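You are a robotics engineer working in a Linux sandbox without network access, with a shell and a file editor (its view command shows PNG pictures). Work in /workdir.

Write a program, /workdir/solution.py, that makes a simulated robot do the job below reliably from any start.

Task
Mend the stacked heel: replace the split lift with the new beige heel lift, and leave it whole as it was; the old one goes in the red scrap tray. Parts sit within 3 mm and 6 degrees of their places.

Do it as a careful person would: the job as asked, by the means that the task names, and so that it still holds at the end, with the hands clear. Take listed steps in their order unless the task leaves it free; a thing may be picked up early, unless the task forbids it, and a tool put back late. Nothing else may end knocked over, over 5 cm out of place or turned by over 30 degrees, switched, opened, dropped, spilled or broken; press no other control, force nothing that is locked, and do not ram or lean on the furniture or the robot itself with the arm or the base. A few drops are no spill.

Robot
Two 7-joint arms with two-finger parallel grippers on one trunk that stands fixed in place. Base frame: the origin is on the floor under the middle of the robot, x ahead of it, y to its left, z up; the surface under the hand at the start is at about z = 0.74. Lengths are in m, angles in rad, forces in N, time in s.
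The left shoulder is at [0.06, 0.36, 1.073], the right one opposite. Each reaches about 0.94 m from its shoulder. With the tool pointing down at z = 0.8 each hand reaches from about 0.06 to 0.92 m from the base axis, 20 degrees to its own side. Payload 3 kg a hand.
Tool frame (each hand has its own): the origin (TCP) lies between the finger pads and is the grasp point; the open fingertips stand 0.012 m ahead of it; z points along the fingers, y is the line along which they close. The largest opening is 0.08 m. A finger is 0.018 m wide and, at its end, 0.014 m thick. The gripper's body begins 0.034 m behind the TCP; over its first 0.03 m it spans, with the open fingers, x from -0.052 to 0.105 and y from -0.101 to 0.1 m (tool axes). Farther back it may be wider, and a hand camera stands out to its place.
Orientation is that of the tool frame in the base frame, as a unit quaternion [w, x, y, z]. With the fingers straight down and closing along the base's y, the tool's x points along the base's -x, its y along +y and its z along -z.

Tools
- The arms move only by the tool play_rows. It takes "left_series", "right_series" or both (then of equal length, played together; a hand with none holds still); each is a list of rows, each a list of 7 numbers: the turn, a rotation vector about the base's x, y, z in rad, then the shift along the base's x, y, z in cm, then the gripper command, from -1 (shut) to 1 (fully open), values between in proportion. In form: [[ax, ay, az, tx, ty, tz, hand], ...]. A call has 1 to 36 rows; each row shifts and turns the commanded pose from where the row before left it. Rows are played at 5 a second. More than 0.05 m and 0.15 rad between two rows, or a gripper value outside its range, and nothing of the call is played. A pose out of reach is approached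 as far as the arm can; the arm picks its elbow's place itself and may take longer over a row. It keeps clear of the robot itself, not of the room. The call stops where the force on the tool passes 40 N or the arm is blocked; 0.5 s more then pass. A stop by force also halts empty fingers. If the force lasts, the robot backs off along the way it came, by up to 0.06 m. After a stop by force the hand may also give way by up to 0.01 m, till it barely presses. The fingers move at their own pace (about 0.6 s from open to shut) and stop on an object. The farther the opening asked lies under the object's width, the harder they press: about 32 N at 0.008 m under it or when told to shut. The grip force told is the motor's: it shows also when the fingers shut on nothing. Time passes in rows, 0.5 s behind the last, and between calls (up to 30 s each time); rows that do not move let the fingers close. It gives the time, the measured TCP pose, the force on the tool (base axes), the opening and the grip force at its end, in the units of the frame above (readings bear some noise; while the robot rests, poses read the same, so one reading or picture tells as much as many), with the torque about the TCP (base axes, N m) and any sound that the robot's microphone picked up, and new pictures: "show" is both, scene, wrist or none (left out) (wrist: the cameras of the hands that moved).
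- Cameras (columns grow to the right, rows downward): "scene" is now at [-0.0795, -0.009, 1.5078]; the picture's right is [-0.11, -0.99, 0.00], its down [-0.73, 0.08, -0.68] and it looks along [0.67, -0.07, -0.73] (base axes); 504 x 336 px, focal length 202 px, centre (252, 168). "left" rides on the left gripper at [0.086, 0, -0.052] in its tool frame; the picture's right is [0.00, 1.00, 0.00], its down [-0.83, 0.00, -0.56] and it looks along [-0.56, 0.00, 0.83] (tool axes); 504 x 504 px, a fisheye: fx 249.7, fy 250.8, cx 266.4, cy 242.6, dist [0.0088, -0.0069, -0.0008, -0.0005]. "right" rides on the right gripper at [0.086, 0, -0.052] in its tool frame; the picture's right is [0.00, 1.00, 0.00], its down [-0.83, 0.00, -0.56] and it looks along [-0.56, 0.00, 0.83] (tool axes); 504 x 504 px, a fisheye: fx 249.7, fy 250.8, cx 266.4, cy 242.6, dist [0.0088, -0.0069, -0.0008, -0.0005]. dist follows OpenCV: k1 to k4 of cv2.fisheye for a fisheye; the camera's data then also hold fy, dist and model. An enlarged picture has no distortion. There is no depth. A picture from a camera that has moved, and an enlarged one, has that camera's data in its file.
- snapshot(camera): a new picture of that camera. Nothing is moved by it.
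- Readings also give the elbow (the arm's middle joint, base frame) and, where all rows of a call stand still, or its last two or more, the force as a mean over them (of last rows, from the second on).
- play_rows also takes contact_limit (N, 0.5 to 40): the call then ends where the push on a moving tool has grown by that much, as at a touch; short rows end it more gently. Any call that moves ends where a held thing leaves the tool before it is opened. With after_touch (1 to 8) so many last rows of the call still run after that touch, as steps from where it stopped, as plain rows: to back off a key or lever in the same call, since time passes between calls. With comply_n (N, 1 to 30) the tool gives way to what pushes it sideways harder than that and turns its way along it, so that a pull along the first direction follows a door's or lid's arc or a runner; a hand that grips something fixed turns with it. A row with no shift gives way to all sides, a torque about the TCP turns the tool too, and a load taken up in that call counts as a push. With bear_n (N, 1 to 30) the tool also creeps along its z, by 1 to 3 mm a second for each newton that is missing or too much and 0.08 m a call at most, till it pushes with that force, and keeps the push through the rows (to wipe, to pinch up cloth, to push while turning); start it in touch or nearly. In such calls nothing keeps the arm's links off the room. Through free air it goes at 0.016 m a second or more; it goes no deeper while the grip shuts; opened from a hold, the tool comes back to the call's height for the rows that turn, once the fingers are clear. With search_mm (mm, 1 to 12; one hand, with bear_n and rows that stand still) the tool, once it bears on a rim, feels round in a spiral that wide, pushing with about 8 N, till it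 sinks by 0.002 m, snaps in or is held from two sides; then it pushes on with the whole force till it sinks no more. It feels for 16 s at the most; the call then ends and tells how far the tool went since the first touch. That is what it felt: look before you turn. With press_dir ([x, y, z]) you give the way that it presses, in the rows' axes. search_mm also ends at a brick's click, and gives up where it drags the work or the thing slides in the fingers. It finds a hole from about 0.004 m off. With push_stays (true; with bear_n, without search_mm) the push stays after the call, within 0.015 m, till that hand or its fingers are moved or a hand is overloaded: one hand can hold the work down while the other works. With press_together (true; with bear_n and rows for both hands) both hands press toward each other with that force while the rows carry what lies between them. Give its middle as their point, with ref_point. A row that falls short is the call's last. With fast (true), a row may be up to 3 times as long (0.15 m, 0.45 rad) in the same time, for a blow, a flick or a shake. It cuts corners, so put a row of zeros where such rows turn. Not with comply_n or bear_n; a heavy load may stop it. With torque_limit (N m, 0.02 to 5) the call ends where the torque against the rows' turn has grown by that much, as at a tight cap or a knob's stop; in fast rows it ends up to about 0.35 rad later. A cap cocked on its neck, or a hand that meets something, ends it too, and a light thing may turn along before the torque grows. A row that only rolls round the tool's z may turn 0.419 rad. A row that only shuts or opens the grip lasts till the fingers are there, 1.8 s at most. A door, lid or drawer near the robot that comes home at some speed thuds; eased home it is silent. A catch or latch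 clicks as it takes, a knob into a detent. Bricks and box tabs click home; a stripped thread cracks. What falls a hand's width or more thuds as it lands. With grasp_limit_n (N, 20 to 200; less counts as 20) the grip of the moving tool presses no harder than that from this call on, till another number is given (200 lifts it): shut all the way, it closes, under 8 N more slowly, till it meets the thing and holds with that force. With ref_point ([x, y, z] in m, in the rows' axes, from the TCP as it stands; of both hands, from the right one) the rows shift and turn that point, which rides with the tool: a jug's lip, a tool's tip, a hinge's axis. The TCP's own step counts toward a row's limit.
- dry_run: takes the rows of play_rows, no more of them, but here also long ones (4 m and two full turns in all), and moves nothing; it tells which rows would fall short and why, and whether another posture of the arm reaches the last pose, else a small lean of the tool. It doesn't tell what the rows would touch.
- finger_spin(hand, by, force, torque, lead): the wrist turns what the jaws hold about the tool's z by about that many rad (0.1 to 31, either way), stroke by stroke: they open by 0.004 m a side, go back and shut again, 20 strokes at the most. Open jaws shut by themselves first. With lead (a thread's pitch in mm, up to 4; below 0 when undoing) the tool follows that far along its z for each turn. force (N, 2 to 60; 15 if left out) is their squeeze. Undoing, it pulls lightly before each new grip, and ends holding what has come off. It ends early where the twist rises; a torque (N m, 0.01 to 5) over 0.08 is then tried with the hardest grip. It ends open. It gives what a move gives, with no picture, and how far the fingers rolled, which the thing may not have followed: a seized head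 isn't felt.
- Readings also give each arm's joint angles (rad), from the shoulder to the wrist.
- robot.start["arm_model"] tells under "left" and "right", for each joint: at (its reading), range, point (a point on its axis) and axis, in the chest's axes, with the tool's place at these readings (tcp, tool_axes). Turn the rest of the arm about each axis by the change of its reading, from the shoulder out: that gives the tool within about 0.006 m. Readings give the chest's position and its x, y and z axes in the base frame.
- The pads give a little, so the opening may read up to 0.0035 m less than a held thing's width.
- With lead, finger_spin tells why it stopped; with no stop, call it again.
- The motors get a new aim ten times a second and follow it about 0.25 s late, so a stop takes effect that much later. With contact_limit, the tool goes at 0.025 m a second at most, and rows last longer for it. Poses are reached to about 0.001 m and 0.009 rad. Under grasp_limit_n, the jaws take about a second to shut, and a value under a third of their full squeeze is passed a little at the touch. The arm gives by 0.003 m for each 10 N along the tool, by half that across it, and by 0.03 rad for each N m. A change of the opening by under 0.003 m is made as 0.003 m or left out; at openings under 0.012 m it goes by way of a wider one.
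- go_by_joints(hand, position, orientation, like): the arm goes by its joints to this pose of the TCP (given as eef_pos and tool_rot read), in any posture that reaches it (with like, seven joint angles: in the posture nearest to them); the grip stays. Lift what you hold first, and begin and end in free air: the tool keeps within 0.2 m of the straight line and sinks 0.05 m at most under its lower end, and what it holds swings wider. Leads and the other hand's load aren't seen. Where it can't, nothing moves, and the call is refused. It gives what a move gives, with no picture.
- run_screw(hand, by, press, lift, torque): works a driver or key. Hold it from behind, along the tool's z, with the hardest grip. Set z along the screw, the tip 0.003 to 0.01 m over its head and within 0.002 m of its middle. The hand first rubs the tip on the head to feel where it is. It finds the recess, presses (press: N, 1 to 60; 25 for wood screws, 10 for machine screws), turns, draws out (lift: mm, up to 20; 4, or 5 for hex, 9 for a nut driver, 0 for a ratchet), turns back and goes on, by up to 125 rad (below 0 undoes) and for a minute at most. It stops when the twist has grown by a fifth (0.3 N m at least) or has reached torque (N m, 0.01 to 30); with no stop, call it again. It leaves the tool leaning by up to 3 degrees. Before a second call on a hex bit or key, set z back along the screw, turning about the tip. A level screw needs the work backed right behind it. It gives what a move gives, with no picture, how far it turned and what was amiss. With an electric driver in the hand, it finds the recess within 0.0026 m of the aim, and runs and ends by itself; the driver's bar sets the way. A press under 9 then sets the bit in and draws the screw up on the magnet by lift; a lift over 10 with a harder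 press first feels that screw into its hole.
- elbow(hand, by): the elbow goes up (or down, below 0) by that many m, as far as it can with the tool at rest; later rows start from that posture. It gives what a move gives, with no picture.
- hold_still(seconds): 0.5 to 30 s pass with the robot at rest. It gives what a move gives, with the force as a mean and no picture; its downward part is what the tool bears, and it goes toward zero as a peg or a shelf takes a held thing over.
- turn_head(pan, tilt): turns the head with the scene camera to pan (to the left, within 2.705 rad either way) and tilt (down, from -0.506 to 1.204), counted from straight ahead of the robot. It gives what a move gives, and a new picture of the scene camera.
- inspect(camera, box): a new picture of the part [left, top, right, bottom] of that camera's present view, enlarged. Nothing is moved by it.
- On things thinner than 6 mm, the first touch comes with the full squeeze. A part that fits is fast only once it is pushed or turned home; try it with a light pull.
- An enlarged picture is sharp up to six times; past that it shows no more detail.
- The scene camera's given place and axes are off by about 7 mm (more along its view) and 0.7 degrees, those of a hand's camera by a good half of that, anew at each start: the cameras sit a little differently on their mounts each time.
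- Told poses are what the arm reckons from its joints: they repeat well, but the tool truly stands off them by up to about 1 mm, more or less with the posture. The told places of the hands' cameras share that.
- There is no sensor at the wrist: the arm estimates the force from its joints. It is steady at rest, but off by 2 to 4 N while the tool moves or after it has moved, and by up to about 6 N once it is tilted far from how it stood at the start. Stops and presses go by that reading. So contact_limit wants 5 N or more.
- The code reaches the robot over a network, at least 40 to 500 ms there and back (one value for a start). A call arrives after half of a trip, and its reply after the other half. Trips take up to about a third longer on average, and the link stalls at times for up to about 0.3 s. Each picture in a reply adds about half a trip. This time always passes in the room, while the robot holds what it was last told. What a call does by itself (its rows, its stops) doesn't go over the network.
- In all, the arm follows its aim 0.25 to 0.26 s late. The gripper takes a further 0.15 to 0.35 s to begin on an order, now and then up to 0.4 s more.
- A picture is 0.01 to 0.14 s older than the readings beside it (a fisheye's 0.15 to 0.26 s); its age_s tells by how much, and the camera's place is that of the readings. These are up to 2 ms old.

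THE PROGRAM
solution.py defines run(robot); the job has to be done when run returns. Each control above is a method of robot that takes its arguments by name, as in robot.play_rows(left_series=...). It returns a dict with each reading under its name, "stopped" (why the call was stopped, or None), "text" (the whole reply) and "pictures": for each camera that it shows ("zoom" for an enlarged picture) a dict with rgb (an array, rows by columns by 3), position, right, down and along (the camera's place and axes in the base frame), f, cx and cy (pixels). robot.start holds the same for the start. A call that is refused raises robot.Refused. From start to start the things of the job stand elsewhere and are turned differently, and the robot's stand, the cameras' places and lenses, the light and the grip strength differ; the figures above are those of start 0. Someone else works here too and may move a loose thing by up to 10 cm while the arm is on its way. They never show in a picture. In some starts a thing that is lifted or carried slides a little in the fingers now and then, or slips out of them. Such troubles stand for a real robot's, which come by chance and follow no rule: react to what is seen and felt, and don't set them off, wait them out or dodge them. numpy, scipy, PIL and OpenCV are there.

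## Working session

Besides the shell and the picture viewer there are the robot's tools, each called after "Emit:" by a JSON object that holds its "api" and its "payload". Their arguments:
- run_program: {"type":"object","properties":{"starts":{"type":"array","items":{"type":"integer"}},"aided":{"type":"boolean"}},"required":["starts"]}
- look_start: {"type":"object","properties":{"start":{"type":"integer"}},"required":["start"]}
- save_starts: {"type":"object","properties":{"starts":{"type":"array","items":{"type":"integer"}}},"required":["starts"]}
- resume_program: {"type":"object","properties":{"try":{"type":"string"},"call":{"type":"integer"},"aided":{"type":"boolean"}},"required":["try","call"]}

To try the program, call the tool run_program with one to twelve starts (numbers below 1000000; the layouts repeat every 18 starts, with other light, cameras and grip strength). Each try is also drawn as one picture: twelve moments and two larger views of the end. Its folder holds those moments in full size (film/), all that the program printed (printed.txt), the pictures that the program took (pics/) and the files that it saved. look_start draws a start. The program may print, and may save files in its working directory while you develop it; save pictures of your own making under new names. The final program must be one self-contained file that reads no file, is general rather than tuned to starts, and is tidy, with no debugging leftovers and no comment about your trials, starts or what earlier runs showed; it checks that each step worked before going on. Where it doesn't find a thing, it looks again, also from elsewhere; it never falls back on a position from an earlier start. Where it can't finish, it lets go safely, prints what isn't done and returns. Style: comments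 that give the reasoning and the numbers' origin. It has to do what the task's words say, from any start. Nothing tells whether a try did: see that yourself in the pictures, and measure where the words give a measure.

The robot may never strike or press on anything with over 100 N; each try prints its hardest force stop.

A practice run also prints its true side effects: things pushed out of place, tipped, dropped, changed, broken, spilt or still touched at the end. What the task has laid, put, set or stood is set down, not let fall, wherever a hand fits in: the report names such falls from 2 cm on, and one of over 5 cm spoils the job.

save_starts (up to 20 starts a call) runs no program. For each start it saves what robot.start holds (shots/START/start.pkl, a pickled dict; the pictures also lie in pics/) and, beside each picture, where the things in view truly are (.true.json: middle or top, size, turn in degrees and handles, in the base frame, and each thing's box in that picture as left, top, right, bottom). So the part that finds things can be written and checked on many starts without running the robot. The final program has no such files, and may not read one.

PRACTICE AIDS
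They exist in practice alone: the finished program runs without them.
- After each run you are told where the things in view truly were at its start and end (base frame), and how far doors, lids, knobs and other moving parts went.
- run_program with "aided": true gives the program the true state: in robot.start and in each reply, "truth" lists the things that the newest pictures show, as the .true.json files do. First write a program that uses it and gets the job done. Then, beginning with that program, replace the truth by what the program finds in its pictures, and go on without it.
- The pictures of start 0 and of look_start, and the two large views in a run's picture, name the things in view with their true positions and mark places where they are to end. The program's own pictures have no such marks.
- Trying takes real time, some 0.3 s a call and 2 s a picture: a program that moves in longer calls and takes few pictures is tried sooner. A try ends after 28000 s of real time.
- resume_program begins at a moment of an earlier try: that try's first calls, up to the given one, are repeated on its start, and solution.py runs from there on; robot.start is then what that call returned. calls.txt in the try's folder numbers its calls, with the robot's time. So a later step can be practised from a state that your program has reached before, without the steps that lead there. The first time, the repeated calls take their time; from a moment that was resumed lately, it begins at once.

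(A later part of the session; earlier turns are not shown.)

View /tmp/a.png

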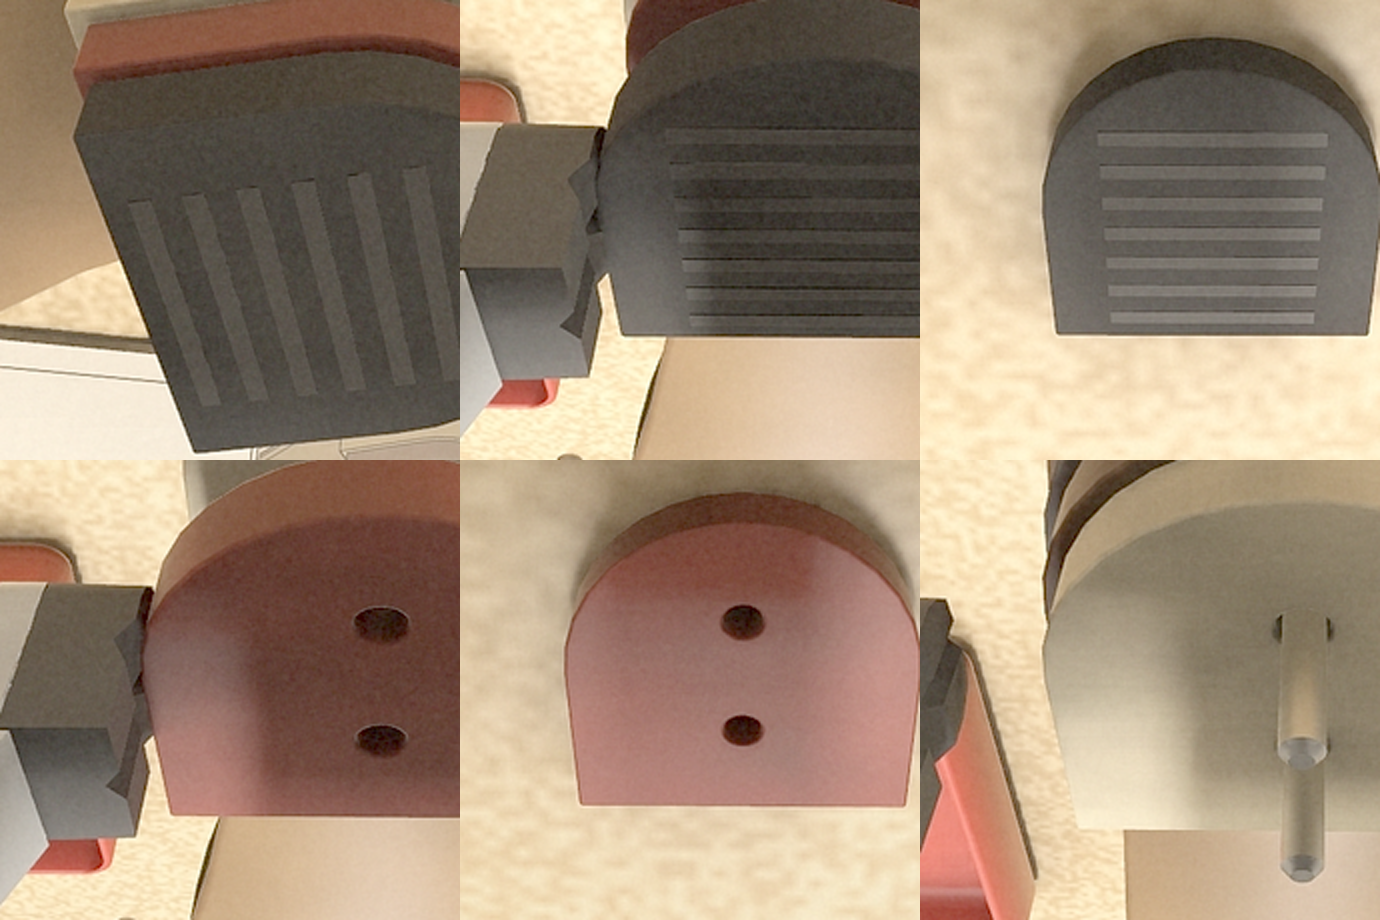

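```bash
cd /workdir; grep -h "beforetray" runs/009_start{4,7,12}/log.txt | cut -c1-330; grep -h "  held" runs/009_start*/log.txt | sed 's/np.float64//; s/array//'; grep -h "^set\|^closed\|^touch\|passed its" runs/009_start12/log.txt | sed 's/stopped in row \(.\{0,62\}\).* J /[\1] J /' | cut -c1-260; for s in 0 2 4 7 9 11 12 14; do echo $s $(grep -o "J \[[^]]*\]" runs/009_start$s/log.txt | awk -F'[][,]' '{printf "%.1f ", $2}'); done; grep -h "^touch" runs/009*/log.txt | cut -c1-70
```

```text
beforetray [('heel l', [0.505, 0.011, 0.744], -20.0, 0), ('heel l', [0.62, -0.1, 0.744], 0.0, 0), ('heel l', [0.54, -0.1, 0.744], 0.0, 0), ('heel l', [0.46, -0.109, 0.744], 0.0, 0), ('rubber', [0.381, -0.1, 0.744], 0.0, 0), ('heel l', [0.706, 0.334, 0.873], -12.0, 0), ('scrap ', [0.84, -0.08, 0.755], 0.0, 0)]
beforetray [('heel l', [0.456, 0.087, 0.744], 131.0, 0), ('heel l', [0.571, -0.149, 0.744], 0.0, 0), ('heel l', [0.49, -0.143, 0.744], 0.0, 0), ('heel l', [0.411, -0.149, 0.744], 0.0, 0), ('rubber', [0.331, -0.149, 0.744], 0.0, 0), ('heel l', [0.635, 0.31, 0.873], -4.0, 0), ('scrap ', [0.79, -0.13, 0.755], 0.0, 0)]
beforetray [('heel l', [0.436, -0.006, 0.744], 41.0, 0), ('heel l', [0.57, -0.15, 0.744], 0.0, 0), ('heel l', [0.491, -0.142, 0.744], 0.0, 0), ('heel l', [0.41, -0.15, 0.744], 0.0, 0), ('rubber', [0.33, -0.15, 0.744], 0.0, 0), ('heel l', [0.492, 0.279, 0.873], 8.0, 0), ('scrap ', [0.79, -0.13, 0.755], 0.0, 0)]
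  held (([0.57 , 0.02 , 0.887]), (0.017453292519943295), 0) [0.5706 0.0198 0.8971]
  held (([0.569, 0.02 , 0.887]), (0.0), 1) [0.57   0.0199 0.8971]
  held (([0.57 , 0.12 , 0.887]), (0.0), 1) [0.5702 0.12   0.8976]
  held (([0.569, 0.12 , 0.887]), (0.017453292519943295), 0) [0.5698 0.1198 0.8967]
  held (([0.57 , 0.12 , 0.888]), (0.0), 0) [0.5696 0.12   0.8975]
  held (([0.57 , 0.12 , 0.889]), (0.0), 0) [0.5699 0.1197 0.8976]
  held (([0.569, 0.12 , 0.888]), (0.0), 1) [0.5703 0.1197 0.8972]
  held (([0.57 , 0.021, 0.888]), (0.0), 0) [0.5704 0.0201 0.8969]
  held (([0.57 , 0.02 , 0.887]), (0.0), 0) [0.5701 0.019  0.8969]
touch t 26.3 p [0.5704, 0.0201, 0.8924] F [0.6, 0.0, -0.1] w 0.0 [8 (right hand): the force on the tool changed by as much as wa] J [0.456, 0.49, 0.199, 1.881, -0.129, 0.777, 0.726] E [0.2499, -0.2489, 1.3141] []
closed top t 34.6 p [0.5699, 0.02, 0.8854] F [-0.8, 0.6, -0.1] w 0.0431  J [0.456, 0.503, 0.197, 1.88, -0.131, 0.771, 0.719] E [0.2531, -0.247, 1.3111] []
set top t 50.0 p [0.3302, -0.1498, 0.7531] F [-0.2, 0.4, 0.0] w 0.0431 [8 (right hand): the force on the tool changed by as much as wa] J [0.585, 0.332, -0.023, 2.82, -0.403, -0.012, 0.962] E [0.2121, -0.2619, 1.3451] []
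closed red t 58.2 p [0.5697, 0.0199, 0.8774] F [-0.8, -1.5, -1.1] w 0.0454  J [0.326, 0.534, 0.337, 1.881, -0.25, 0.764, 0.805] E [0.267, -0.2611, 1.3059] []
set red t 65.5 p [0.4093, -0.1503, 0.7538] F [0.2, 0.7, -0.2] w 0.0454 [7 (right hand): the force on the tool changed by as much as wa] J [0.33, 0.4, 0.124, 2.63, -0.403, 0.122, 0.843] E [0.2439, -0.286, 1.332] []
closed cream t 73.8 p [0.5698, 0.0201, 0.8696] F [0.3, 0.4, -0.6] w 0.049  J [0.291, 0.553, 0.372, 1.883, -0.279, 0.747, 0.817] E [0.2731, -0.2649, 1.3011] []
set cream t 82.1 p [0.4907, -0.15, 0.754] F [0.0, -0.4, 0.0] w 0.049 [9 (right hand): the force on the tool changed by as much as wa] J [0.201, 0.497, 0.19, 2.409, -0.363, 0.257, 0.714] E [0.274, -0.2999, 1.3121] []
closed brown t 91.6 p [0.57, 0.0196, 0.861] F [0.2, -0.4, -0.5] w 0.0526  J [0.311, 0.571, 0.351, 1.876, -0.276, 0.744, 0.813] E [0.2759, -0.2609, 1.297] []
set brown t 101.5 p [0.5696, -0.1504, 0.7532] F [-1.3, 0.4, 0.8] w 0.0526 [10 (right hand): the force on the tool changed by as much as w] J [0.131, 0.618, 0.223, 2.159, -0.342, 0.396, 0.627] E [0.3041, -0.3091, 1.2839] []
closed split t 110.9 p [0.57, 0.0203, 0.8538] F [0.5, 1.4, 0.8] w 0.056  J [0.319, 0.581, 0.342, 1.88, -0.284, 0.721, 0.82] E [0.278, -0.2589, 1.2939] []
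set split t 125.4 p [0.7859, -0.14, 0.7629] F [0.2, 1.5, -0.4] w 0.0557 [11 (right hand): the force on the tool changed by as much as w] J [0.042, 1.054, 0.339, 1.335, -0.534, 0.675, -0.977] E [0.372, -0.3199, 1.1608] []
closed new t 145.5 p [0.4365, -0.0054, 0.7538] F [-0.2, 0.5, -0.6] w 0.056  J [0.442, 0.565, 0.258, 2.272, -0.408, 0.347, 0.33] E [0.265, -0.24, 1.297] []
stopped stopped in row 2 (right hand): the force on the tool passed its limit at 40 N (the readings are from after the stop); the commanded pose is now the measured one
closed brown t 175.4 p [0.5704, -0.1496, 0.7544] F [-0.8, -0.1, -0.4] w 0.0524  J [0.194, 0.607, 0.169, 2.166, -0.255, 0.38, 0.572] E [0.3001, -0.299, 1.286] []
0 0.5 0.5 0.6 0.4 0.4 0.4 0.2 0.4 0.2 0.4 0.1 0.6 0.6
2 0.5 0.5 0.5 0.4 0.3 0.4 0.3 0.4 0.2 0.4 0.3
4 0.5 0.6 0.6 0.5 0.4 0.5 0.4 0.5 0.3 0.5 0.2 0.6 0.5
7 0.5 0.5 0.6 0.3 0.3 0.3 0.2 0.3 0.1 0.3 0.0 0.7 0.6 0.4 0.2 0.4
9 0.5 0.5 0.6 0.4 0.4 0.3 0.2 0.3 0.2 0.3 0.1
11 0.5 0.5 0.6 0.5 0.4 0.5 0.4 0.5 0.3 0.5 0.2 0.6 0.1
12 0.5 0.5 0.6 0.3 0.3 0.3 0.2 0.3 0.1 0.3 0.0 0.4 0.4 0.2 0.4
14 0.6 0.6 0.7 0.6 0.5 0.5 0.4 0.6 0.4 0.6 0.2 0.7 0.6 0.4 0.6 0.5 0.6 0.6 0.6 0.7 0.5
touch t 25.3 p [0.57, 0.02, 0.8938] F [1.7, 0.8, -1.7] w 0.0 stopped i
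touch t 26.7 p [0.6199, 0.0699, 0.8928] F [-0.8, -0.5, -0.6] w 0.0 sto
touch t 26.3 p [0.5704, 0.0201, 0.8924] F [0.6, 0.0, -0.1] w 0.0 stopp
touch t 31.4 p [0.5701, 0.1198, 0.8931] F [-1.2, -1.3, 1.2] w 0.0 stop
touch t 24.8 p [0.6202, 0.0203, 0.8923] F [-0.1, -0.3, 1.3] w 0.0 stop
touch t 23.1 p [0.6203, 0.07, 0.8927] F [-1.1, 0.5, 0.0] w 0.0 stopped
touch t 25.6 p [0.5699, 0.0197, 0.8925] F [-1.0, 0.3, 1.4] w 0.0 stopp
touch t 24.4 p [0.5701, 0.0196, 0.893] F [-0.3, 0.2, 1.8] w 0.0 stoppe
```

```bash
cd /workdir && ls -la . dev runs shots | head -100 && cat dev/common.py && cat dev/util.py
```

```text
.:
total 40
drwxr-xr-x  7 agent agent  4096 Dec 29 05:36 .
drwxr-xr-x 22 root  root   4096 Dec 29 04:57 ..
drwxr-xr-x  2 agent agent  4096 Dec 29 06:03 dev
drwxr-xr-x  2 agent agent  4096 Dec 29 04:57 pics
drwxr-xr-x 17 agent agent  4096 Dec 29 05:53 runs
drwxr-xr-x 20 agent agent  4096 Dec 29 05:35 shots
-rw-r--r--  1 agent agent 10627 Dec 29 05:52 solution.py
drwxr-xr-x  3 agent agent  4096 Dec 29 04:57 start0

dev:
total 56
drwxr-xr-x 2 agent agent  4096 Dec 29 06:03 .
drwxr-xr-x 7 agent agent  4096 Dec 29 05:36 ..
-rw-r--r-- 1 agent agent 10627 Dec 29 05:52 baseline.py
-rw-r--r-- 1 agent agent  1903 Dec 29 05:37 common.py
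-rw-r--r-- 1 agent agent  5472 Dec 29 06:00 fit0.py
-rw-r--r-- 1 agent agent   456 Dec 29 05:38 mont.py
-rw-r--r-- 1 agent agent  1271 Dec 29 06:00 t1.py
-rw-r--r-- 1 agent agent  2344 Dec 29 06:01 t2.py
-rw-r--r-- 1 agent agent  2103 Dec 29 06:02 t3.py
-rw-r--r-- 1 agent agent  2891 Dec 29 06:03 t4.py
-rw-r--r-- 1 agent agent  1470 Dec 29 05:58 util.py

runs:
total 68
drwxr-xr-x 17 agent agent 4096 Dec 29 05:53 .
drwxr-xr-x  7 agent agent 4096 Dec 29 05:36 ..
drwxr-xr-x  3 agent agent 4096 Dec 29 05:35 002_start1
drwxr-xr-x  4 agent agent 4096 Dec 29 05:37 003_start0
drwxr-xr-x  4 agent agent 4096 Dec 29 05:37 004_start0
drwxr-xr-x  4 agent agent 4096 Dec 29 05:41 005_start0
drwxr-xr-x  4 agent agent 4096 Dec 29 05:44 006_start0
drwxr-xr-x  4 agent agent 4096 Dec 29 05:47 007_start1
drwxr-xr-x  4 agent agent 4096 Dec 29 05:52 008_start1
drwxr-xr-x  4 agent agent 4096 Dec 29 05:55 009_start0
drwxr-xr-x  4 agent agent 4096 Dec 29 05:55 009_start11
drwxr-xr-x  4 agent agent 4096 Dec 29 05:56 009_start12
drwxr-xr-x  4 agent agent 4096 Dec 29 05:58 009_start14
drwxr-xr-x  4 agent agent 4096 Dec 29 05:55 009_start2
drwxr-xr-x  4 agent agent 4096 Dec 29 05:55 009_start4
drwxr-xr-x  4 agent agent 4096 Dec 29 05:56 009_start7
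drwxr-xr-x  4 agent agent 4096 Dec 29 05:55 009_start9

shots:
total 80
drwxr-xr-x 20 agent agent 4096 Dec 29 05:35 .
drwxr-xr-x  7 agent agent 4096 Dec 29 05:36 ..
drwxr-xr-x  3 agent agent 4096 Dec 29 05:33 0
drwxr-xr-x  3 agent agent 4096 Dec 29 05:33 1
drwxr-xr-x  3 agent agent 4096 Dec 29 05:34 10
drwxr-xr-x  3 agent agent 4096 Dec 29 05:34 11
drwxr-xr-x  3 agent agent 4096 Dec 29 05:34 12
drwxr-xr-x  3 agent agent 4096 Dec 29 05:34 13
drwxr-xr-x  3 agent agent 4096 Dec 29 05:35 14
drwxr-xr-x  3 agent agent 4096 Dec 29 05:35 15
drwxr-xr-x  3 agent agent 4096 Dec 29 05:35 16
drwxr-xr-x  3 agent agent 4096 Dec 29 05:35 17
drwxr-xr-x  3 agent agent 4096 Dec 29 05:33 2
drwxr-xr-x  3 agent agent 4096 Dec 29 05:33 3
drwxr-xr-x  3 agent agent 4096 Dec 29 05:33 4
drwxr-xr-x  3 agent agent 4096 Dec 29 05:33 5
drwxr-xr-x  3 agent agent 4096 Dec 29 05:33 6
drwxr-xr-x  3 agent agent 4096 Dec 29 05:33 7
drwxr-xr-x  3 agent agent 4096 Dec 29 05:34 8
drwxr-xr-x  3 agent agent 4096 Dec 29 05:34 9
import numpy as np, cv2
from scipy.spatial.transform import Rotation as Rot
def quat2R(q): return Rot.from_quat([q[1],q[2],q[3],q[0]]).as_matrix()
DOWN=np.array([[-1.,0,0],[0,1,0],[0,0,-1]])
def Rz(a): return Rot.from_rotvec([0,0,a]).as_matrix()
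def Ry(a): return Rot.from_rotvec([0,a,0]).as_matrix()
def Rx(a): return Rot.from_rotvec([a,0,0]).as_matrix()
class Arm:
    def __init__(s,robot,hand):
        s.r=robot; s.h=hand; s.last=robot.start; s.g=1.0
    @property
    def p(s): return np.array(s.last[s.h+'_eef_pos'])
    @property
    def R(s): return quat2R(s.last[s.h+'_tool_rot'])
    def go(s,p,R=None,step=0.04,**kw):
        p=np.array(p,float); R=s.R if R is None else R
        d=p-s.p; rv=Rot.from_matrix(R@s.R.T).as_rotvec()
        n=int(max(1,np.ceil(np.linalg.norm(d)/step),np.ceil(np.linalg.norm(rv)/0.13)))
        rows=[[*(rv/n),*(d/n*100),s.g]]*n
        rows=[[float(x) for x in r] for r in rows]
        while rows:
            s.last=s.r.play_rows(**{s.h+'_series':rows[:36]},**kw); rows=rows[36:]
            if s.last['stopped']: print('stopped',s.last['stopped']); break
        return s.last
    def grip(s,g,**kw):
        s.g=g; s.last=s.r.play_rows(**{s.h+'_series':[[0,0,0,0,0,0,g]]},**kw); return s.last
def project(c,P):
    P=np.atleast_2d(P)-c['position']
    x,y,z=P@c['right'],P@c['down'],P@c['along']
    if c.get('model')=='fisheye':
        r=np.hypot(x,y); th=np.arctan2(r,z); k=c['dist']
        td=th*(1+k[0]*th**2+k[1]*th**4+k[2]*th**6+k[3]*th**8)
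        s=td/np.maximum(r,1e-9)
        return np.stack([c['cx']+c['f']*x*s,c['cy']+c['fy']*y*s],-1)
    return np.stack([c['cx']+c['f']*x/z,c['cy']+c.get('fy',c['f'])*y/z],-1)
def zoom(robot,cam,pic,P,half):
    u,v=project(pic,P)[0]
    h,w=pic['rgb'].shape[:2]; u=np.clip(u,half,w-half); v=np.clip(v,half,h-half)
    return robot.inspect(camera=cam,box=[int(u-half),int(v-half),int(u+half),int(v+half)])
import json, numpy as np, cv2, sys
sys.path.insert(0,'/workdir/dev')
from common import project
def load(f):
    f=f.replace('.png','').replace('.json','')
    c=json.load(open(f+'.json'))
    for k in ['position','right','down','along','dist']:
        if k in c: c[k]=np.array(c[k])
    c['rgb']=cv2.imread(f+'.png')[:,:,::-1].copy()
    return c
def rect(c,O,U,V,ur,vr,res,grid=0.02):
    us=np.arange(ur[0],ur[1],res); vs=np.arange(vr[1],vr[0],-res)
    P=np.array(O)+us[None,:,None]*np.array(U)+vs[:,None,None]*np.array(V)
    uv=project(c,P.reshape(-1,3)).reshape(len(vs),len(us),2).astype(np.float32)-0.5
    im=cv2.remap(c['rgb'],uv[...,0],uv[...,1],cv2.INTER_CUBIC)
    if grid:
        ov=im.copy()
        for u in np.arange(np.ceil(ur[0]/grid)*grid,ur[1],grid):
            x=int(round((u-ur[0])/res)); cv2.line(ov,(x,0),(x,len(vs)),(0,255,255),1); cv2.putText(im,'%d'%round(u*1000),(x+1,10),0,0.35,(0,255,0)); cv2.putText(ov,'%d'%round(u*1000),(x+1,10),0,0.35,(0,255,0))
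        for v in np.arange(np.ceil(vr[0]/grid)*grid,vr[1],grid):
            y=int(round((vr[1]-v)/res)); cv2.line(ov,(0,y),(len(us),y),(0,255,255),1); cv2.putText(im,'%d'%round(v*1000),(1,y-1),0,0.35,(0,255,0)); cv2.putText(ov,'%d'%round(v*1000),(1,y-1),0,0.35,(0,255,0))
        im=cv2.addWeighted(im,0.7,ov,0.3,0)
    return im
def save(f,im): cv2.imwrite(f,im[:,:,::-1])
import pickle,glob
def looks(d): return [pickle.load(open(f,'rb')) for f in sorted(glob.glob(d+'/look*.pkl'))]
```

```bash
cd /workdir && cat dev/baseline.py && cat dev/fit0.py
```

```text
import builtins
_log=open('log.txt','w')
def print(*a): builtins.print(*a,file=_log,flush=True)
import numpy as np, cv2
from scipy.spatial.transform import Rotation as Rot
def quat2R(q): return Rot.from_quat([q[1],q[2],q[3],q[0]]).as_matrix()
DOWN=np.array([[-1.,0,0],[0,1,0],[0,0,-1]])
def Rz(a): return Rot.from_rotvec([0,0,a]).as_matrix()
def Ry(a): return Rot.from_rotvec([0,a,0]).as_matrix()
def Rx(a): return Rot.from_rotvec([a,0,0]).as_matrix()
class Arm:
    def __init__(s,robot,hand):
        s.r=robot; s.h=hand; s.last=robot.start; s.g=1.0
    @property
    def p(s): return np.array(s.last[s.h+'_eef_pos'])
    @property
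    def R(s): return quat2R(s.last[s.h+'_tool_rot'])
    def go(s,p,R=None,step=0.04,**kw):
        p=np.array(p,float); R=s.R if R is None else R
        d=p-s.p; rv=Rot.from_matrix(R@s.R.T).as_rotvec()
        n=int(max(1,np.ceil(np.linalg.norm(d)/step),np.ceil(np.linalg.norm(rv)/0.13)))
        rows=[[*(rv/n),*(d/n*100),s.g]]*n
        rows=[[float(x) for x in r] for r in rows]
        while rows:
            s.last=s.r.play_rows(**{s.h+'_series':rows[:36]},**kw); rows=rows[36:]
            if s.last['stopped']: print('stopped',s.last['stopped']); break
        return s.last
    def grip(s,g,**kw):
        s.g=g; s.last=s.r.play_rows(**{s.h+'_series':[[0,0,0,0,0,0,g]]},**kw); return s.last
def project(c,P):
    P=np.atleast_2d(P)-c['position']
    x,y,z=P@c['right'],P@c['down'],P@c['along']
    if c.get('model')=='fisheye':
        r=np.hypot(x,y); th=np.arctan2(r,z); k=c['dist']
        td=th*(1+k[0]*th**2+k[1]*th**4+k[2]*th**6+k[3]*th**8)
        s=td/np.maximum(r,1e-9)
        return np.stack([c['cx']+c['f']*x*s,c['cy']+c['fy']*y*s],-1)
    return np.stack([c['cx']+c['f']*x/z,c['cy']+c.get('fy',c['f'])*y/z],-1)
def zoom(robot,cam,pic,P,half):
    u,v=project(pic,P)[0]
    h,w=pic['rgb'].shape[:2]; u=np.clip(u,half,w-half); v=np.clip(v,half,h-half)
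    return robot.inspect(camera=cam,box=[int(u-half),int(v-half),int(u+half),int(v+half)])
def rep(a,tag):
    l=a.last; h=a.h
    print(tag,'t',l['t'],'p',l[h+'_eef_pos'],'F',l[h+'_force'],'w',l[h+'_width'],(l['stopped'] or '')[:150], 'J',l[h+'_joint angles'],'E',l[h+'_elbow'],[x for x in l['text'].split('\n') if 'sound' in x or 'click' in x or 'hear' in x])
class W: truth=[]
def mount(a):
    pass
def look(robot,a,P,size,tag):
    # predicted camera from the nominal mount
    R=a.R; c=dict(robot.start['pictures']['right'])
    c['position']=a.p+R@np.array([0.086,0,-0.052]); c['right']=R@np.array([0,1.,0]); c['down']=R@np.array([-0.8256,0,-0.5643]); c['along']=R@np.array([-0.5643,0,0.8256])
    half=size/np.linalg.norm(np.array(P)-c['position'])*250
    r=zoom(robot,'right',c,P,min(half,240))
    W.truth=r['truth'] if isinstance(r['truth'],list) else r['truth']['things']
    z=r['pictures']['zoom']
    import pickle; W.n=getattr(W,'n',0)+1
    pickle.dump(dict(pic=z,tag=tag,truth=W.truth,P=P,p=a.p,R=a.R,w=a.last['right_width'],t=r.get('t')),open('look%02d.pkl'%W.n,'wb'))
    return r
def survey(robot,a,tag):
    r=robot.snapshot(camera='right'); W.truth=r['truth']
    import pickle; W.n=getattr(W,'n',0)+1
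    pickle.dump(dict(pic=r['pictures']['right'],tag=tag,truth=W.truth,p=a.p,R=a.R,w=a.last['right_width']),open('look%02d.pkl'%W.n,'wb'))
    print(tag,[(t['name'][:6],t.get('centre'),t['yaw'],t.get('tilt')) for t in W.truth if t['name'] in('heel lift','split lift','rubber top piece','scrap tray','heel leaflet') and not (t.get('centre')[2]>0.83 and 'leaf' not in t['name'])])
SIZES={'top':0.044,'red':0.047,'cream':0.051,'brown':0.055,'new':0.059,'split':0.059}
def find(name):
    for t in W.truth:
        if name=='top': ok=t['name']=='rubber top piece'
        elif name=='split': ok=t['name']=='split lift'
        else: ok=t['name']=='heel lift' and abs(t['size'][0]-SIZES[name])<0.0015
        if ok: return np.array(t['centre']),np.radians(t['yaw']),t['tilt']
def fine(a,p,R,n=2):
    a.go(p,R)
    for k in range(n):
        if np.linalg.norm(a.p-p)>0.0003: a.go(p,R)
class Lost(Exception): pass
def chk(a,tag):
    if a.last['right_width']<0.03 or (a.last['stopped'] and 'force' not in a.last['stopped']):
        rep(a,'LOST '+tag); print(a.last['text']); builtins.print('LOST',tag); raise Lost()
def run(robot):
    try: job(robot)
    except Lost:
        a=W.a; a.grip(1); a.go([a.p[0],a.p[1],1.0]); a.go([0.46,-0.10,1.10],Ry(0.2)@DOWN); survey(robot,a,'afterloss')
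def job(robot):
    l=Arm(robot,'left'); l.go([l.p[0],l.p[1],1.2],DOWN); l.go([0.35,0.55,1.2],DOWN)
    a=W.a=Arm(robot,'right')
    a.go([0.46,-0.10,1.10],Ry(0.2)@DOWN); survey(robot,a,'survey')
    W.truth=W.truth+robot.start['truth']; H=find('top')[0][:2]; N=find('new')
    tray=[t for t in robot.start['truth'] if t['name']=='red scrap tray'][0]['top']
    top=np.array([*H,0.88])
    a.go([0.66,-0.10,1.10],DOWN); survey(robot,a,'surveyB'); a.go([H[0]+0.02,H[1],0.98],DOWN); look(robot,a,top-[0,0,0.015],0.06,'far')
    for y in (1.4,-0.9,0):
        a.go([*H,0.91],Rz(y)@DOWN); look(robot,a,top-[0,0,0.012],0.045,'near')
    a.grip(-1); a.go([*H,0.897],DOWN)
    a.go([*H,0.887],DOWN,step=0.001,contact_limit=6); rep(a,'touch')
    a.go([*H,0.91],DOWN)
    a.grip(0.8)
    parks={}
    spots=[H+np.array(d) for d in [(-0.24,-0.17),(-0.16,-0.17),(-0.08,-0.17),(0,-0.17),(0.08,-0.17)]]
    spots=[s for s in spots if np.linalg.norm(s-N[0][:2])>0.085]
    while len(spots)<4: spots.append(H+np.array([-0.24,-0.05+0.11*(3-len(spots))]))
    for i,(nm,zb) in enumerate(zip(['top','red','cream','brown','split'],[0.872,0.864,0.856,0.848,0.840])):
        a.go([*H,0.91],DOWN); chk0=a.last['stopped']
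        fine(a,[*H,zb+0.0135],DOWN)
        look(robot,a,[*H,zb+0.004],0.04,'pre '+nm)
        a.grip(-1); rep(a,'closed '+nm)
        if i==0:
            for k in range(12):
                z=a.p[2]; a.last=robot.play_rows(right_series=[[0,0,0,0,0,0.1,-1]]*1+[[0,0,0,0,0,0,-1]]*2); print('   pull',a.last['right_eef_pos'][2],a.last['right_force'])
                if a.p[2]>zb+0.0135+0.004: break
        a.go([*H,0.905],DOWN,step=0.005); chk(a,'lift '+nm)
        if nm!='split':
            s=spots[i]; parks[nm]=s
            a.go([*s,0.905],DOWN); chk(a,'carry '+nm)
            a.go([*s,0.759],DOWN); chk(a,'lower '+nm)
            a.go([*s,0.75],DOWN,step=0.001,contact_limit=6); rep(a,'set '+nm); chk(a,'set')
            a.grip(0.8); a.go([*s,0.905],DOWN)
        else:
            a.go([*H,0.93],DOWN); chk(a,'l2')
            survey(robot,a,'beforetray')
            tr=[t for t in W.truth if t['name']=='scrap tray']; tray=tr[0]['centre'] if tr else tray
            s=np.array(tray[:2])-[0.005,0.01]
            R=Ry(-0.17)@Rz(np.pi/2)@DOWN
            a.go([H[0],H[1]-0.15,0.93],R); chk(a,'carry split')
            a.go([*s,0.83],R); chk(a,'carry split'); look(robot,a,[*s,0.76],0.12,'tray')
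            print(robot.dry_run(right_series=[[0,0,0,10,0,-5,-1]])['text'])
            a.go([*s,0.772],R); a.go([*s,0.755],R,step=0.0015,contact_limit=6); rep(a,'set split'); print(a.last['right_joint angles'])
            a.grip(0.62); a.go([s[0]-0.02,s[1],0.85],R); a.go([H[0],H[1]-0.15,0.95],DOWN); a.grip(0.9)
    for nm,zb in zip(['new','brown','cream','red','top'],[0.840,0.848,0.856,0.864,0.872]):
        if nm=='new':
            a.go([0.46,-0.10,1.10],Ry(0.2)@DOWN); survey(robot,a,'survey2')
            for tries in range(2):
                c,yaw,_=find(nm); d=c[:2]-H
                if yaw<-1.9: yaw+=2*np.pi
                opts=[(yaw+k*np.pi/2,k) for k in (0,2,-2,1,-1,3,-3) if -1.2<yaw+k*np.pi/2<3.9]
                def clear(y):
                    q=Rz(-y)[:2,:2]@(-d)
                    db=np.hypot(max(abs(q[0])-0.033,0),max(abs(q[1])-0.103,0)); dc=np.hypot(max(-0.11-q[0],q[0]-0.053,0),max(abs(q[1])-0.018,0))
                    return min(db,dc)-0.036
                good=[o for o in opts if clear(o[0])>0.004] or [max(opts,key=lambda o:clear(o[0]))]
                y,k=good[0]; print('grasp',y,k,clear(y))
                a.go([*c[:2],0.95],Rz(y/2)@DOWN); a.go([*c[:2],0.95],Rz(y)@DOWN); look(robot,a,c,0.09,'high new')
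                c2=find(nm)
                if c2 is not None and np.linalg.norm(c2[0]-c)>0.002: builtins.print('MOVED',c,c2)
                a.go([*c[:2],0.80],Rz(y)@DOWN); look(robot,a,c,0.055,'low new')
                c2=find(nm)
                if c2 is None or np.linalg.norm(c2[0]-c)>0.002: builtins.print('MOVED',c,c2); raise Lost()
                fine(a,[*c[:2],0.7535],Rz(y)@DOWN); a.grip(-1); rep(a,'closed new')
                a.go([*c[:2],0.92],Rz(y)@DOWN); chk(a,'lift new')
                if k==0: a.go(a.p,Rz(y/2)@DOWN); chk(a,'turn'); break
                s=H+[-0.2,0.0]; y2=k*np.pi/2
                if y2<-1.2: y2+=2*np.pi
                if y2>3.9: y2=3.3
                a.go([*s,0.92],Rz((y+y2)/2)@DOWN); a.go([*s,0.92],Rz(y2)@DOWN); chk(a,'carry')
                a.go([*s,0.759]); chk(a,'lower'); a.go([*s,0.75],step=0.001,contact_limit=6); a.grip(0.9); a.go([*s,0.92]); a.go(a.p,Rz(y2/2)@DOWN); a.go(a.p,DOWN); look(robot,a,[*s,0.748],0.09,'high new')
        else:
            s=parks[nm]
            a.go([*s,0.905],DOWN); a.go([*s,0.80],DOWN); look(robot,a,[*s,0.748],0.055,'low '+nm)
            c=find(nm)
            if c is None or np.linalg.norm(c[0][:2]-s)>0.004: builtins.print('MOVED',nm,s,c); raise Lost()
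            fine(a,[*c[0][:2],0.7535],Rz(c[1])@DOWN); a.grip(-1); rep(a,'closed '+nm)
            a.go([*s,0.905],DOWN); chk(a,'lift '+nm)
        a.go([*H,0.905],DOWN); chk(a,'carry '+nm)
        fine(a,[*H,0.897],DOWN); look(robot,a,a.p-[0,0,0.009],0.04,'held '+nm)
        c=find(nm); print('  held',c,a.p)
        off=a.p-c[0]; 
        if np.abs(off[:2]).max()<0.0015: off[:2]=0
        T=H+off[:2]
        fine(a,[*T,0.8935+off[2]-0.0095],DOWN)
        a.go([*T,zb+0.0105+off[2]-0.0095],DOWN,step=0.0015,contact_limit=7); rep(a,'inserted '+nm)
        if nm=='top':
            for k in range(12):
                a.last=robot.play_rows(right_series=[[0,0,0,0,0,-0.1,-1]]*1+[[0,0,0,0,0,0,-1]]*2); print('   push',a.last['right_eef_pos'][2],a.last['right_force'],[k for k in a.last if k not in robot.start],a.last['text'].split('\n')[-1][:80])
                if a.last['right_force'][2]>33 or a.last['stopped']: break
        elif a.p[2]>zb+0.017:
            a.last=robot.play_rows(right_series=[[0,0,0,0,0,0,-1]]*2,bear_n=8,search_mm=4); rep(a,'search'); print(a.last['text'][-300:])
            a.go([*a.p[:2],zb+0.0105],DOWN,step=0.0015,contact_limit=7); rep(a,'inserted '+nm)
        a.grip(0.8); a.go([*H,0.91],DOWN)
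        look(robot,a,[*H,zb],0.045,'after '+nm); print('  after',find(nm))
import numpy as np, cv2
from scipy.spatial.transform import Rotation as Rot
from scipy.optimize import least_squares
from util import *
DIM={'top':(0.044,0.044),'red':(0.047,0.0465),'cream':(0.051,0.05),'brown':(0.055,0.0535),'new':(0.059,0.057),'split':(0.059,0.057)}
def outline(L,W,step=0.002):
    r=W/2; xc=-L/2+r
    a=np.linspace(np.pi/2,1.5*np.pi,int(np.pi*r/step)+1)[1:-1]
    P=[np.stack([xc+r*np.cos(a),r*np.sin(a)],1)]; N=[np.stack([np.cos(a),np.sin(a)],1)]; K=[np.zeros(len(a))]
    xs=np.arange(xc+step/2,L/2-step*0.7,step)
    for s in (1,-1): P.append(np.stack([xs,0*xs+s*r],1)); N.append(np.tile([0,s],(len(xs),1))); K.append(np.ones(len(xs)))
    ys=np.linspace(-r+step,r-step,int(W/step)); P.append(np.stack([0*ys+L/2,ys],1)); N.append(np.tile([1,0],(len(ys),1))); K.append(2*np.ones(len(ys)))
    return np.vstack(P),np.vstack(N),np.concatenate(K)
def model(nm):
    P,N,K=outline(*DIM[nm]); n=len(P)
    P3=[np.c_[P,np.zeros(n)],np.c_[P,np.full(n,-0.008)]]; N3=[np.c_[N,np.zeros(n)]]*2; KK=[K,K+3]
    if nm!='top':
        a=np.arange(12)*np.pi/6
        for x in (-0.009,0.009):
            d=np.stack([np.cos(a),np.sin(a),0*a],1); P3.append(d*0.00275+[x,0,0]); N3.append(d); KK.append(np.full(12,6 if x<0 else 7))
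    return np.vstack(P3),np.vstack(N3),np.concatenate(KK)
def corrected(c,m):
    A=np.stack([c['right'],c['down'],c['along']],1); u,s,vt=np.linalg.svd(A); A=u@vt
    A2=A@Rot.from_rotvec(m[3:6]).as_matrix(); d=dict(c)
    d['position']=c['position']+A@m[:3]; d['right'],d['down'],d['along']=A2.T
    if len(m)>6: d['f']=c['f']*(1+m[6])
    return d
def place(P,x): return P@Rot.from_rotvec(x[3:6]).as_matrix().T+x[:3]
def edges(c,uv,nn,rng,dark=False):
    if 'I' not in c: c['I']=cv2.GaussianBlur(c['rgb'].astype(np.float32),(0,0),1.0)
    s=np.arange(-rng-1,rng+1.01,0.5); t=np.arange(-3,4,1.5); tt=np.stack([-nn[:,1],nn[:,0]],1)
    G=uv[:,None,None]+s[None,:,None,None]*nn[:,None,None]+t[None,None,:,None]*tt[:,None,None]-0.5
    G=G.astype(np.float32).reshape(len(uv),-1,2)
    V=cv2.remap(c['I'],G[...,0],G[...,1],cv2.INTER_LINEAR,borderMode=cv2.BORDER_REPLICATE).reshape(len(uv),len(s),len(t),3).mean(2)
    g=np.linalg.norm((V[:,2:]-V[:,:-2])/(V.mean(1)[:,None]+20),axis=2); s=s[1:-1]
    if dark: g=np.maximum(((V[:,2:]-V[:,:-2])/(V.mean(1)[:,None]+20))[...,0],0)
    pk=(g[:,1:-1]>=g[:,:-2])&(g[:,1:-1]>g[:,2:])
    sc=np.where(pk,np.sqrt(g[:,1:-1])*np.exp(-0.5*(s[1:-1]/rng)**2),0); j=sc.argmax(1)+1; i=np.arange(len(uv))
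    a,b,cc=g[i,j-1],g[i,j],g[i,j+1]
    off=s[j]+0.5*0.5*(a-cc)/np.minimum(a-2*b+cc,-1e-6)
    return off,np.where(sc.max(1)>0,b,0)
def measure(c,m,nm,x,rng,holes=True):
    P,N,K=model(nm); cc=corrected(c,m); Pw=place(P,x); R=Rot.from_rotvec(x[3:]).as_matrix(); Nw=N@R.T
    v=cc['position']-Pw; v/=np.linalg.norm(v,axis=1)[:,None]
    vis=(K<3)|((K>5)&holes)|((K<6)&((v*Nw).sum(1)>0.12))
    uv=project(cc,Pw); T=np.cross([0,0,1],N)@R.T; t=project(cc,Pw+T*1e-4)-uv; t/=np.linalg.norm(t,axis=1)[:,None]
    nn=np.stack([t[:,1],-t[:,0]],1); o=project(cc,Pw+Nw*1e-4)-uv; nn*=np.sign((nn*o).sum(1))[:,None]
    scale=(nn*o).sum(1)/1e-1
    if nm=='top': vis&=(K>2)|((v*Nw).sum(1)<0.03)
    vis&=(uv>4).all(1)&(uv<500).all(1)
    off,g=edges(c,uv[vis],nn[vis],rng,nm=='top'); ok=g>0.015
    return dict(P=P[vis][ok],K=K[vis][ok],nn=nn[vis][ok],tg=(uv[vis]+off[:,None]*nn[vis])[ok],g=g[ok],scale=scale[vis][ok],n=vis.sum())
def resid(c,m,x,M): return ((project(corrected(c,m),place(M['P'],x))-M['tg'])*M['nn']).sum(1)
def coarse(c,m,nm,x,span=0.012):
    # translation search on oriented gradients
    I=cv2.GaussianBlur(np.log(c['rgb'].astype(np.float32)+20),(0,0),2.5); gx=cv2.Sobel(I,-1,1,0)/8; gy=cv2.Sobel(I,-1,0,1)/8
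    P,N,K=model(nm); cc=corrected(c,m); R=Rot.from_rotvec(x[3:]).as_matrix(); Pw=place(P,x); Nw=N@R.T
    v=cc['position']-Pw; v/=np.linalg.norm(v,axis=1)[:,None]; vis=(K<3)|((K<6)&((v*Nw).sum(1)>0.12)); Pw=Pw[vis]; N=N[vis]
    uv=project(cc,Pw); t=project(cc,Pw+np.cross([0,0,1],N)@R.T*1e-4)-uv; t/=np.linalg.norm(t,axis=1)[:,None]; nn=np.stack([t[:,1],-t[:,0]],1)
    g=np.arange(-span,span+1e-9,0.0008); D=np.stack(np.meshgrid(g,g,np.arange(-0.012,0.0121,0.0012)),-1).reshape(-1,3)
    U=np.clip(project(cc,(Pw[None]+D[:,None]).reshape(-1,3)).reshape(len(D),-1,2),0,503).astype(int)
    a=gx[U[...,1],U[...,0]]; b=gy[U[...,1],U[...,0]]
    gn=np.linalg.norm(a*nn[:,0,None]+b*nn[:,1,None],axis=2); gt=np.linalg.norm(-a*nn[:,1,None]+b*nn[:,0,None],axis=2)
    s=np.sqrt(np.maximum(gn-2*gt,0))
    if nm=='top':
        o=project(cc,Pw+N@R.T*1e-4)-uv; nn=nn*np.sign((nn*o).sum(1))[:,None]
        gn=a[...,0]*nn[:,0]+b[...,0]*nn[:,1]; ins=np.clip(U-(5*nn).astype(int),0,503)
        Ii=I[ins[...,1],ins[...,0]]; dk=np.exp(-(np.maximum(Ii[...,0]-Ii[...,1]-0.1,0)/0.2)**2-(np.maximum(Ii[...,0]-np.log(90),0)/0.3)**2)
        s=np.sqrt(np.clip(gn,0,0.05))*dk
    s=s.mean(1); x=x.copy(); x[:3]+=D[s.argmax()]; return x
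def refine(c,m,nm,x,free=(0,1,2,5),holes=True):
    free=list(free)
    for rng in (6,4,3,2.5,2):
        M=measure(c,m,nm,x,rng,holes)
        def f(p): y=x.copy(); y[free]=p; return resid(c,m,y,M)
        x=x.copy(); x[free]=least_squares(f,x[free],loss='cauchy',f_scale=0.7,x_scale=[1e-3 if i<3 else 0.02 for i in free]).x
    return x,M
def draw(c,m,x,M):
    im=c['rgb'].copy(); uv=project(corrected(c,m),place(M['P'],x)); r=resid(c,m,x,M)
    for (u,v),e in zip(uv,r): cv2.circle(im,(int(u),int(v)),1,(0,255,0) if abs(e)<1 else (255,0,255),-1)
    return im
```

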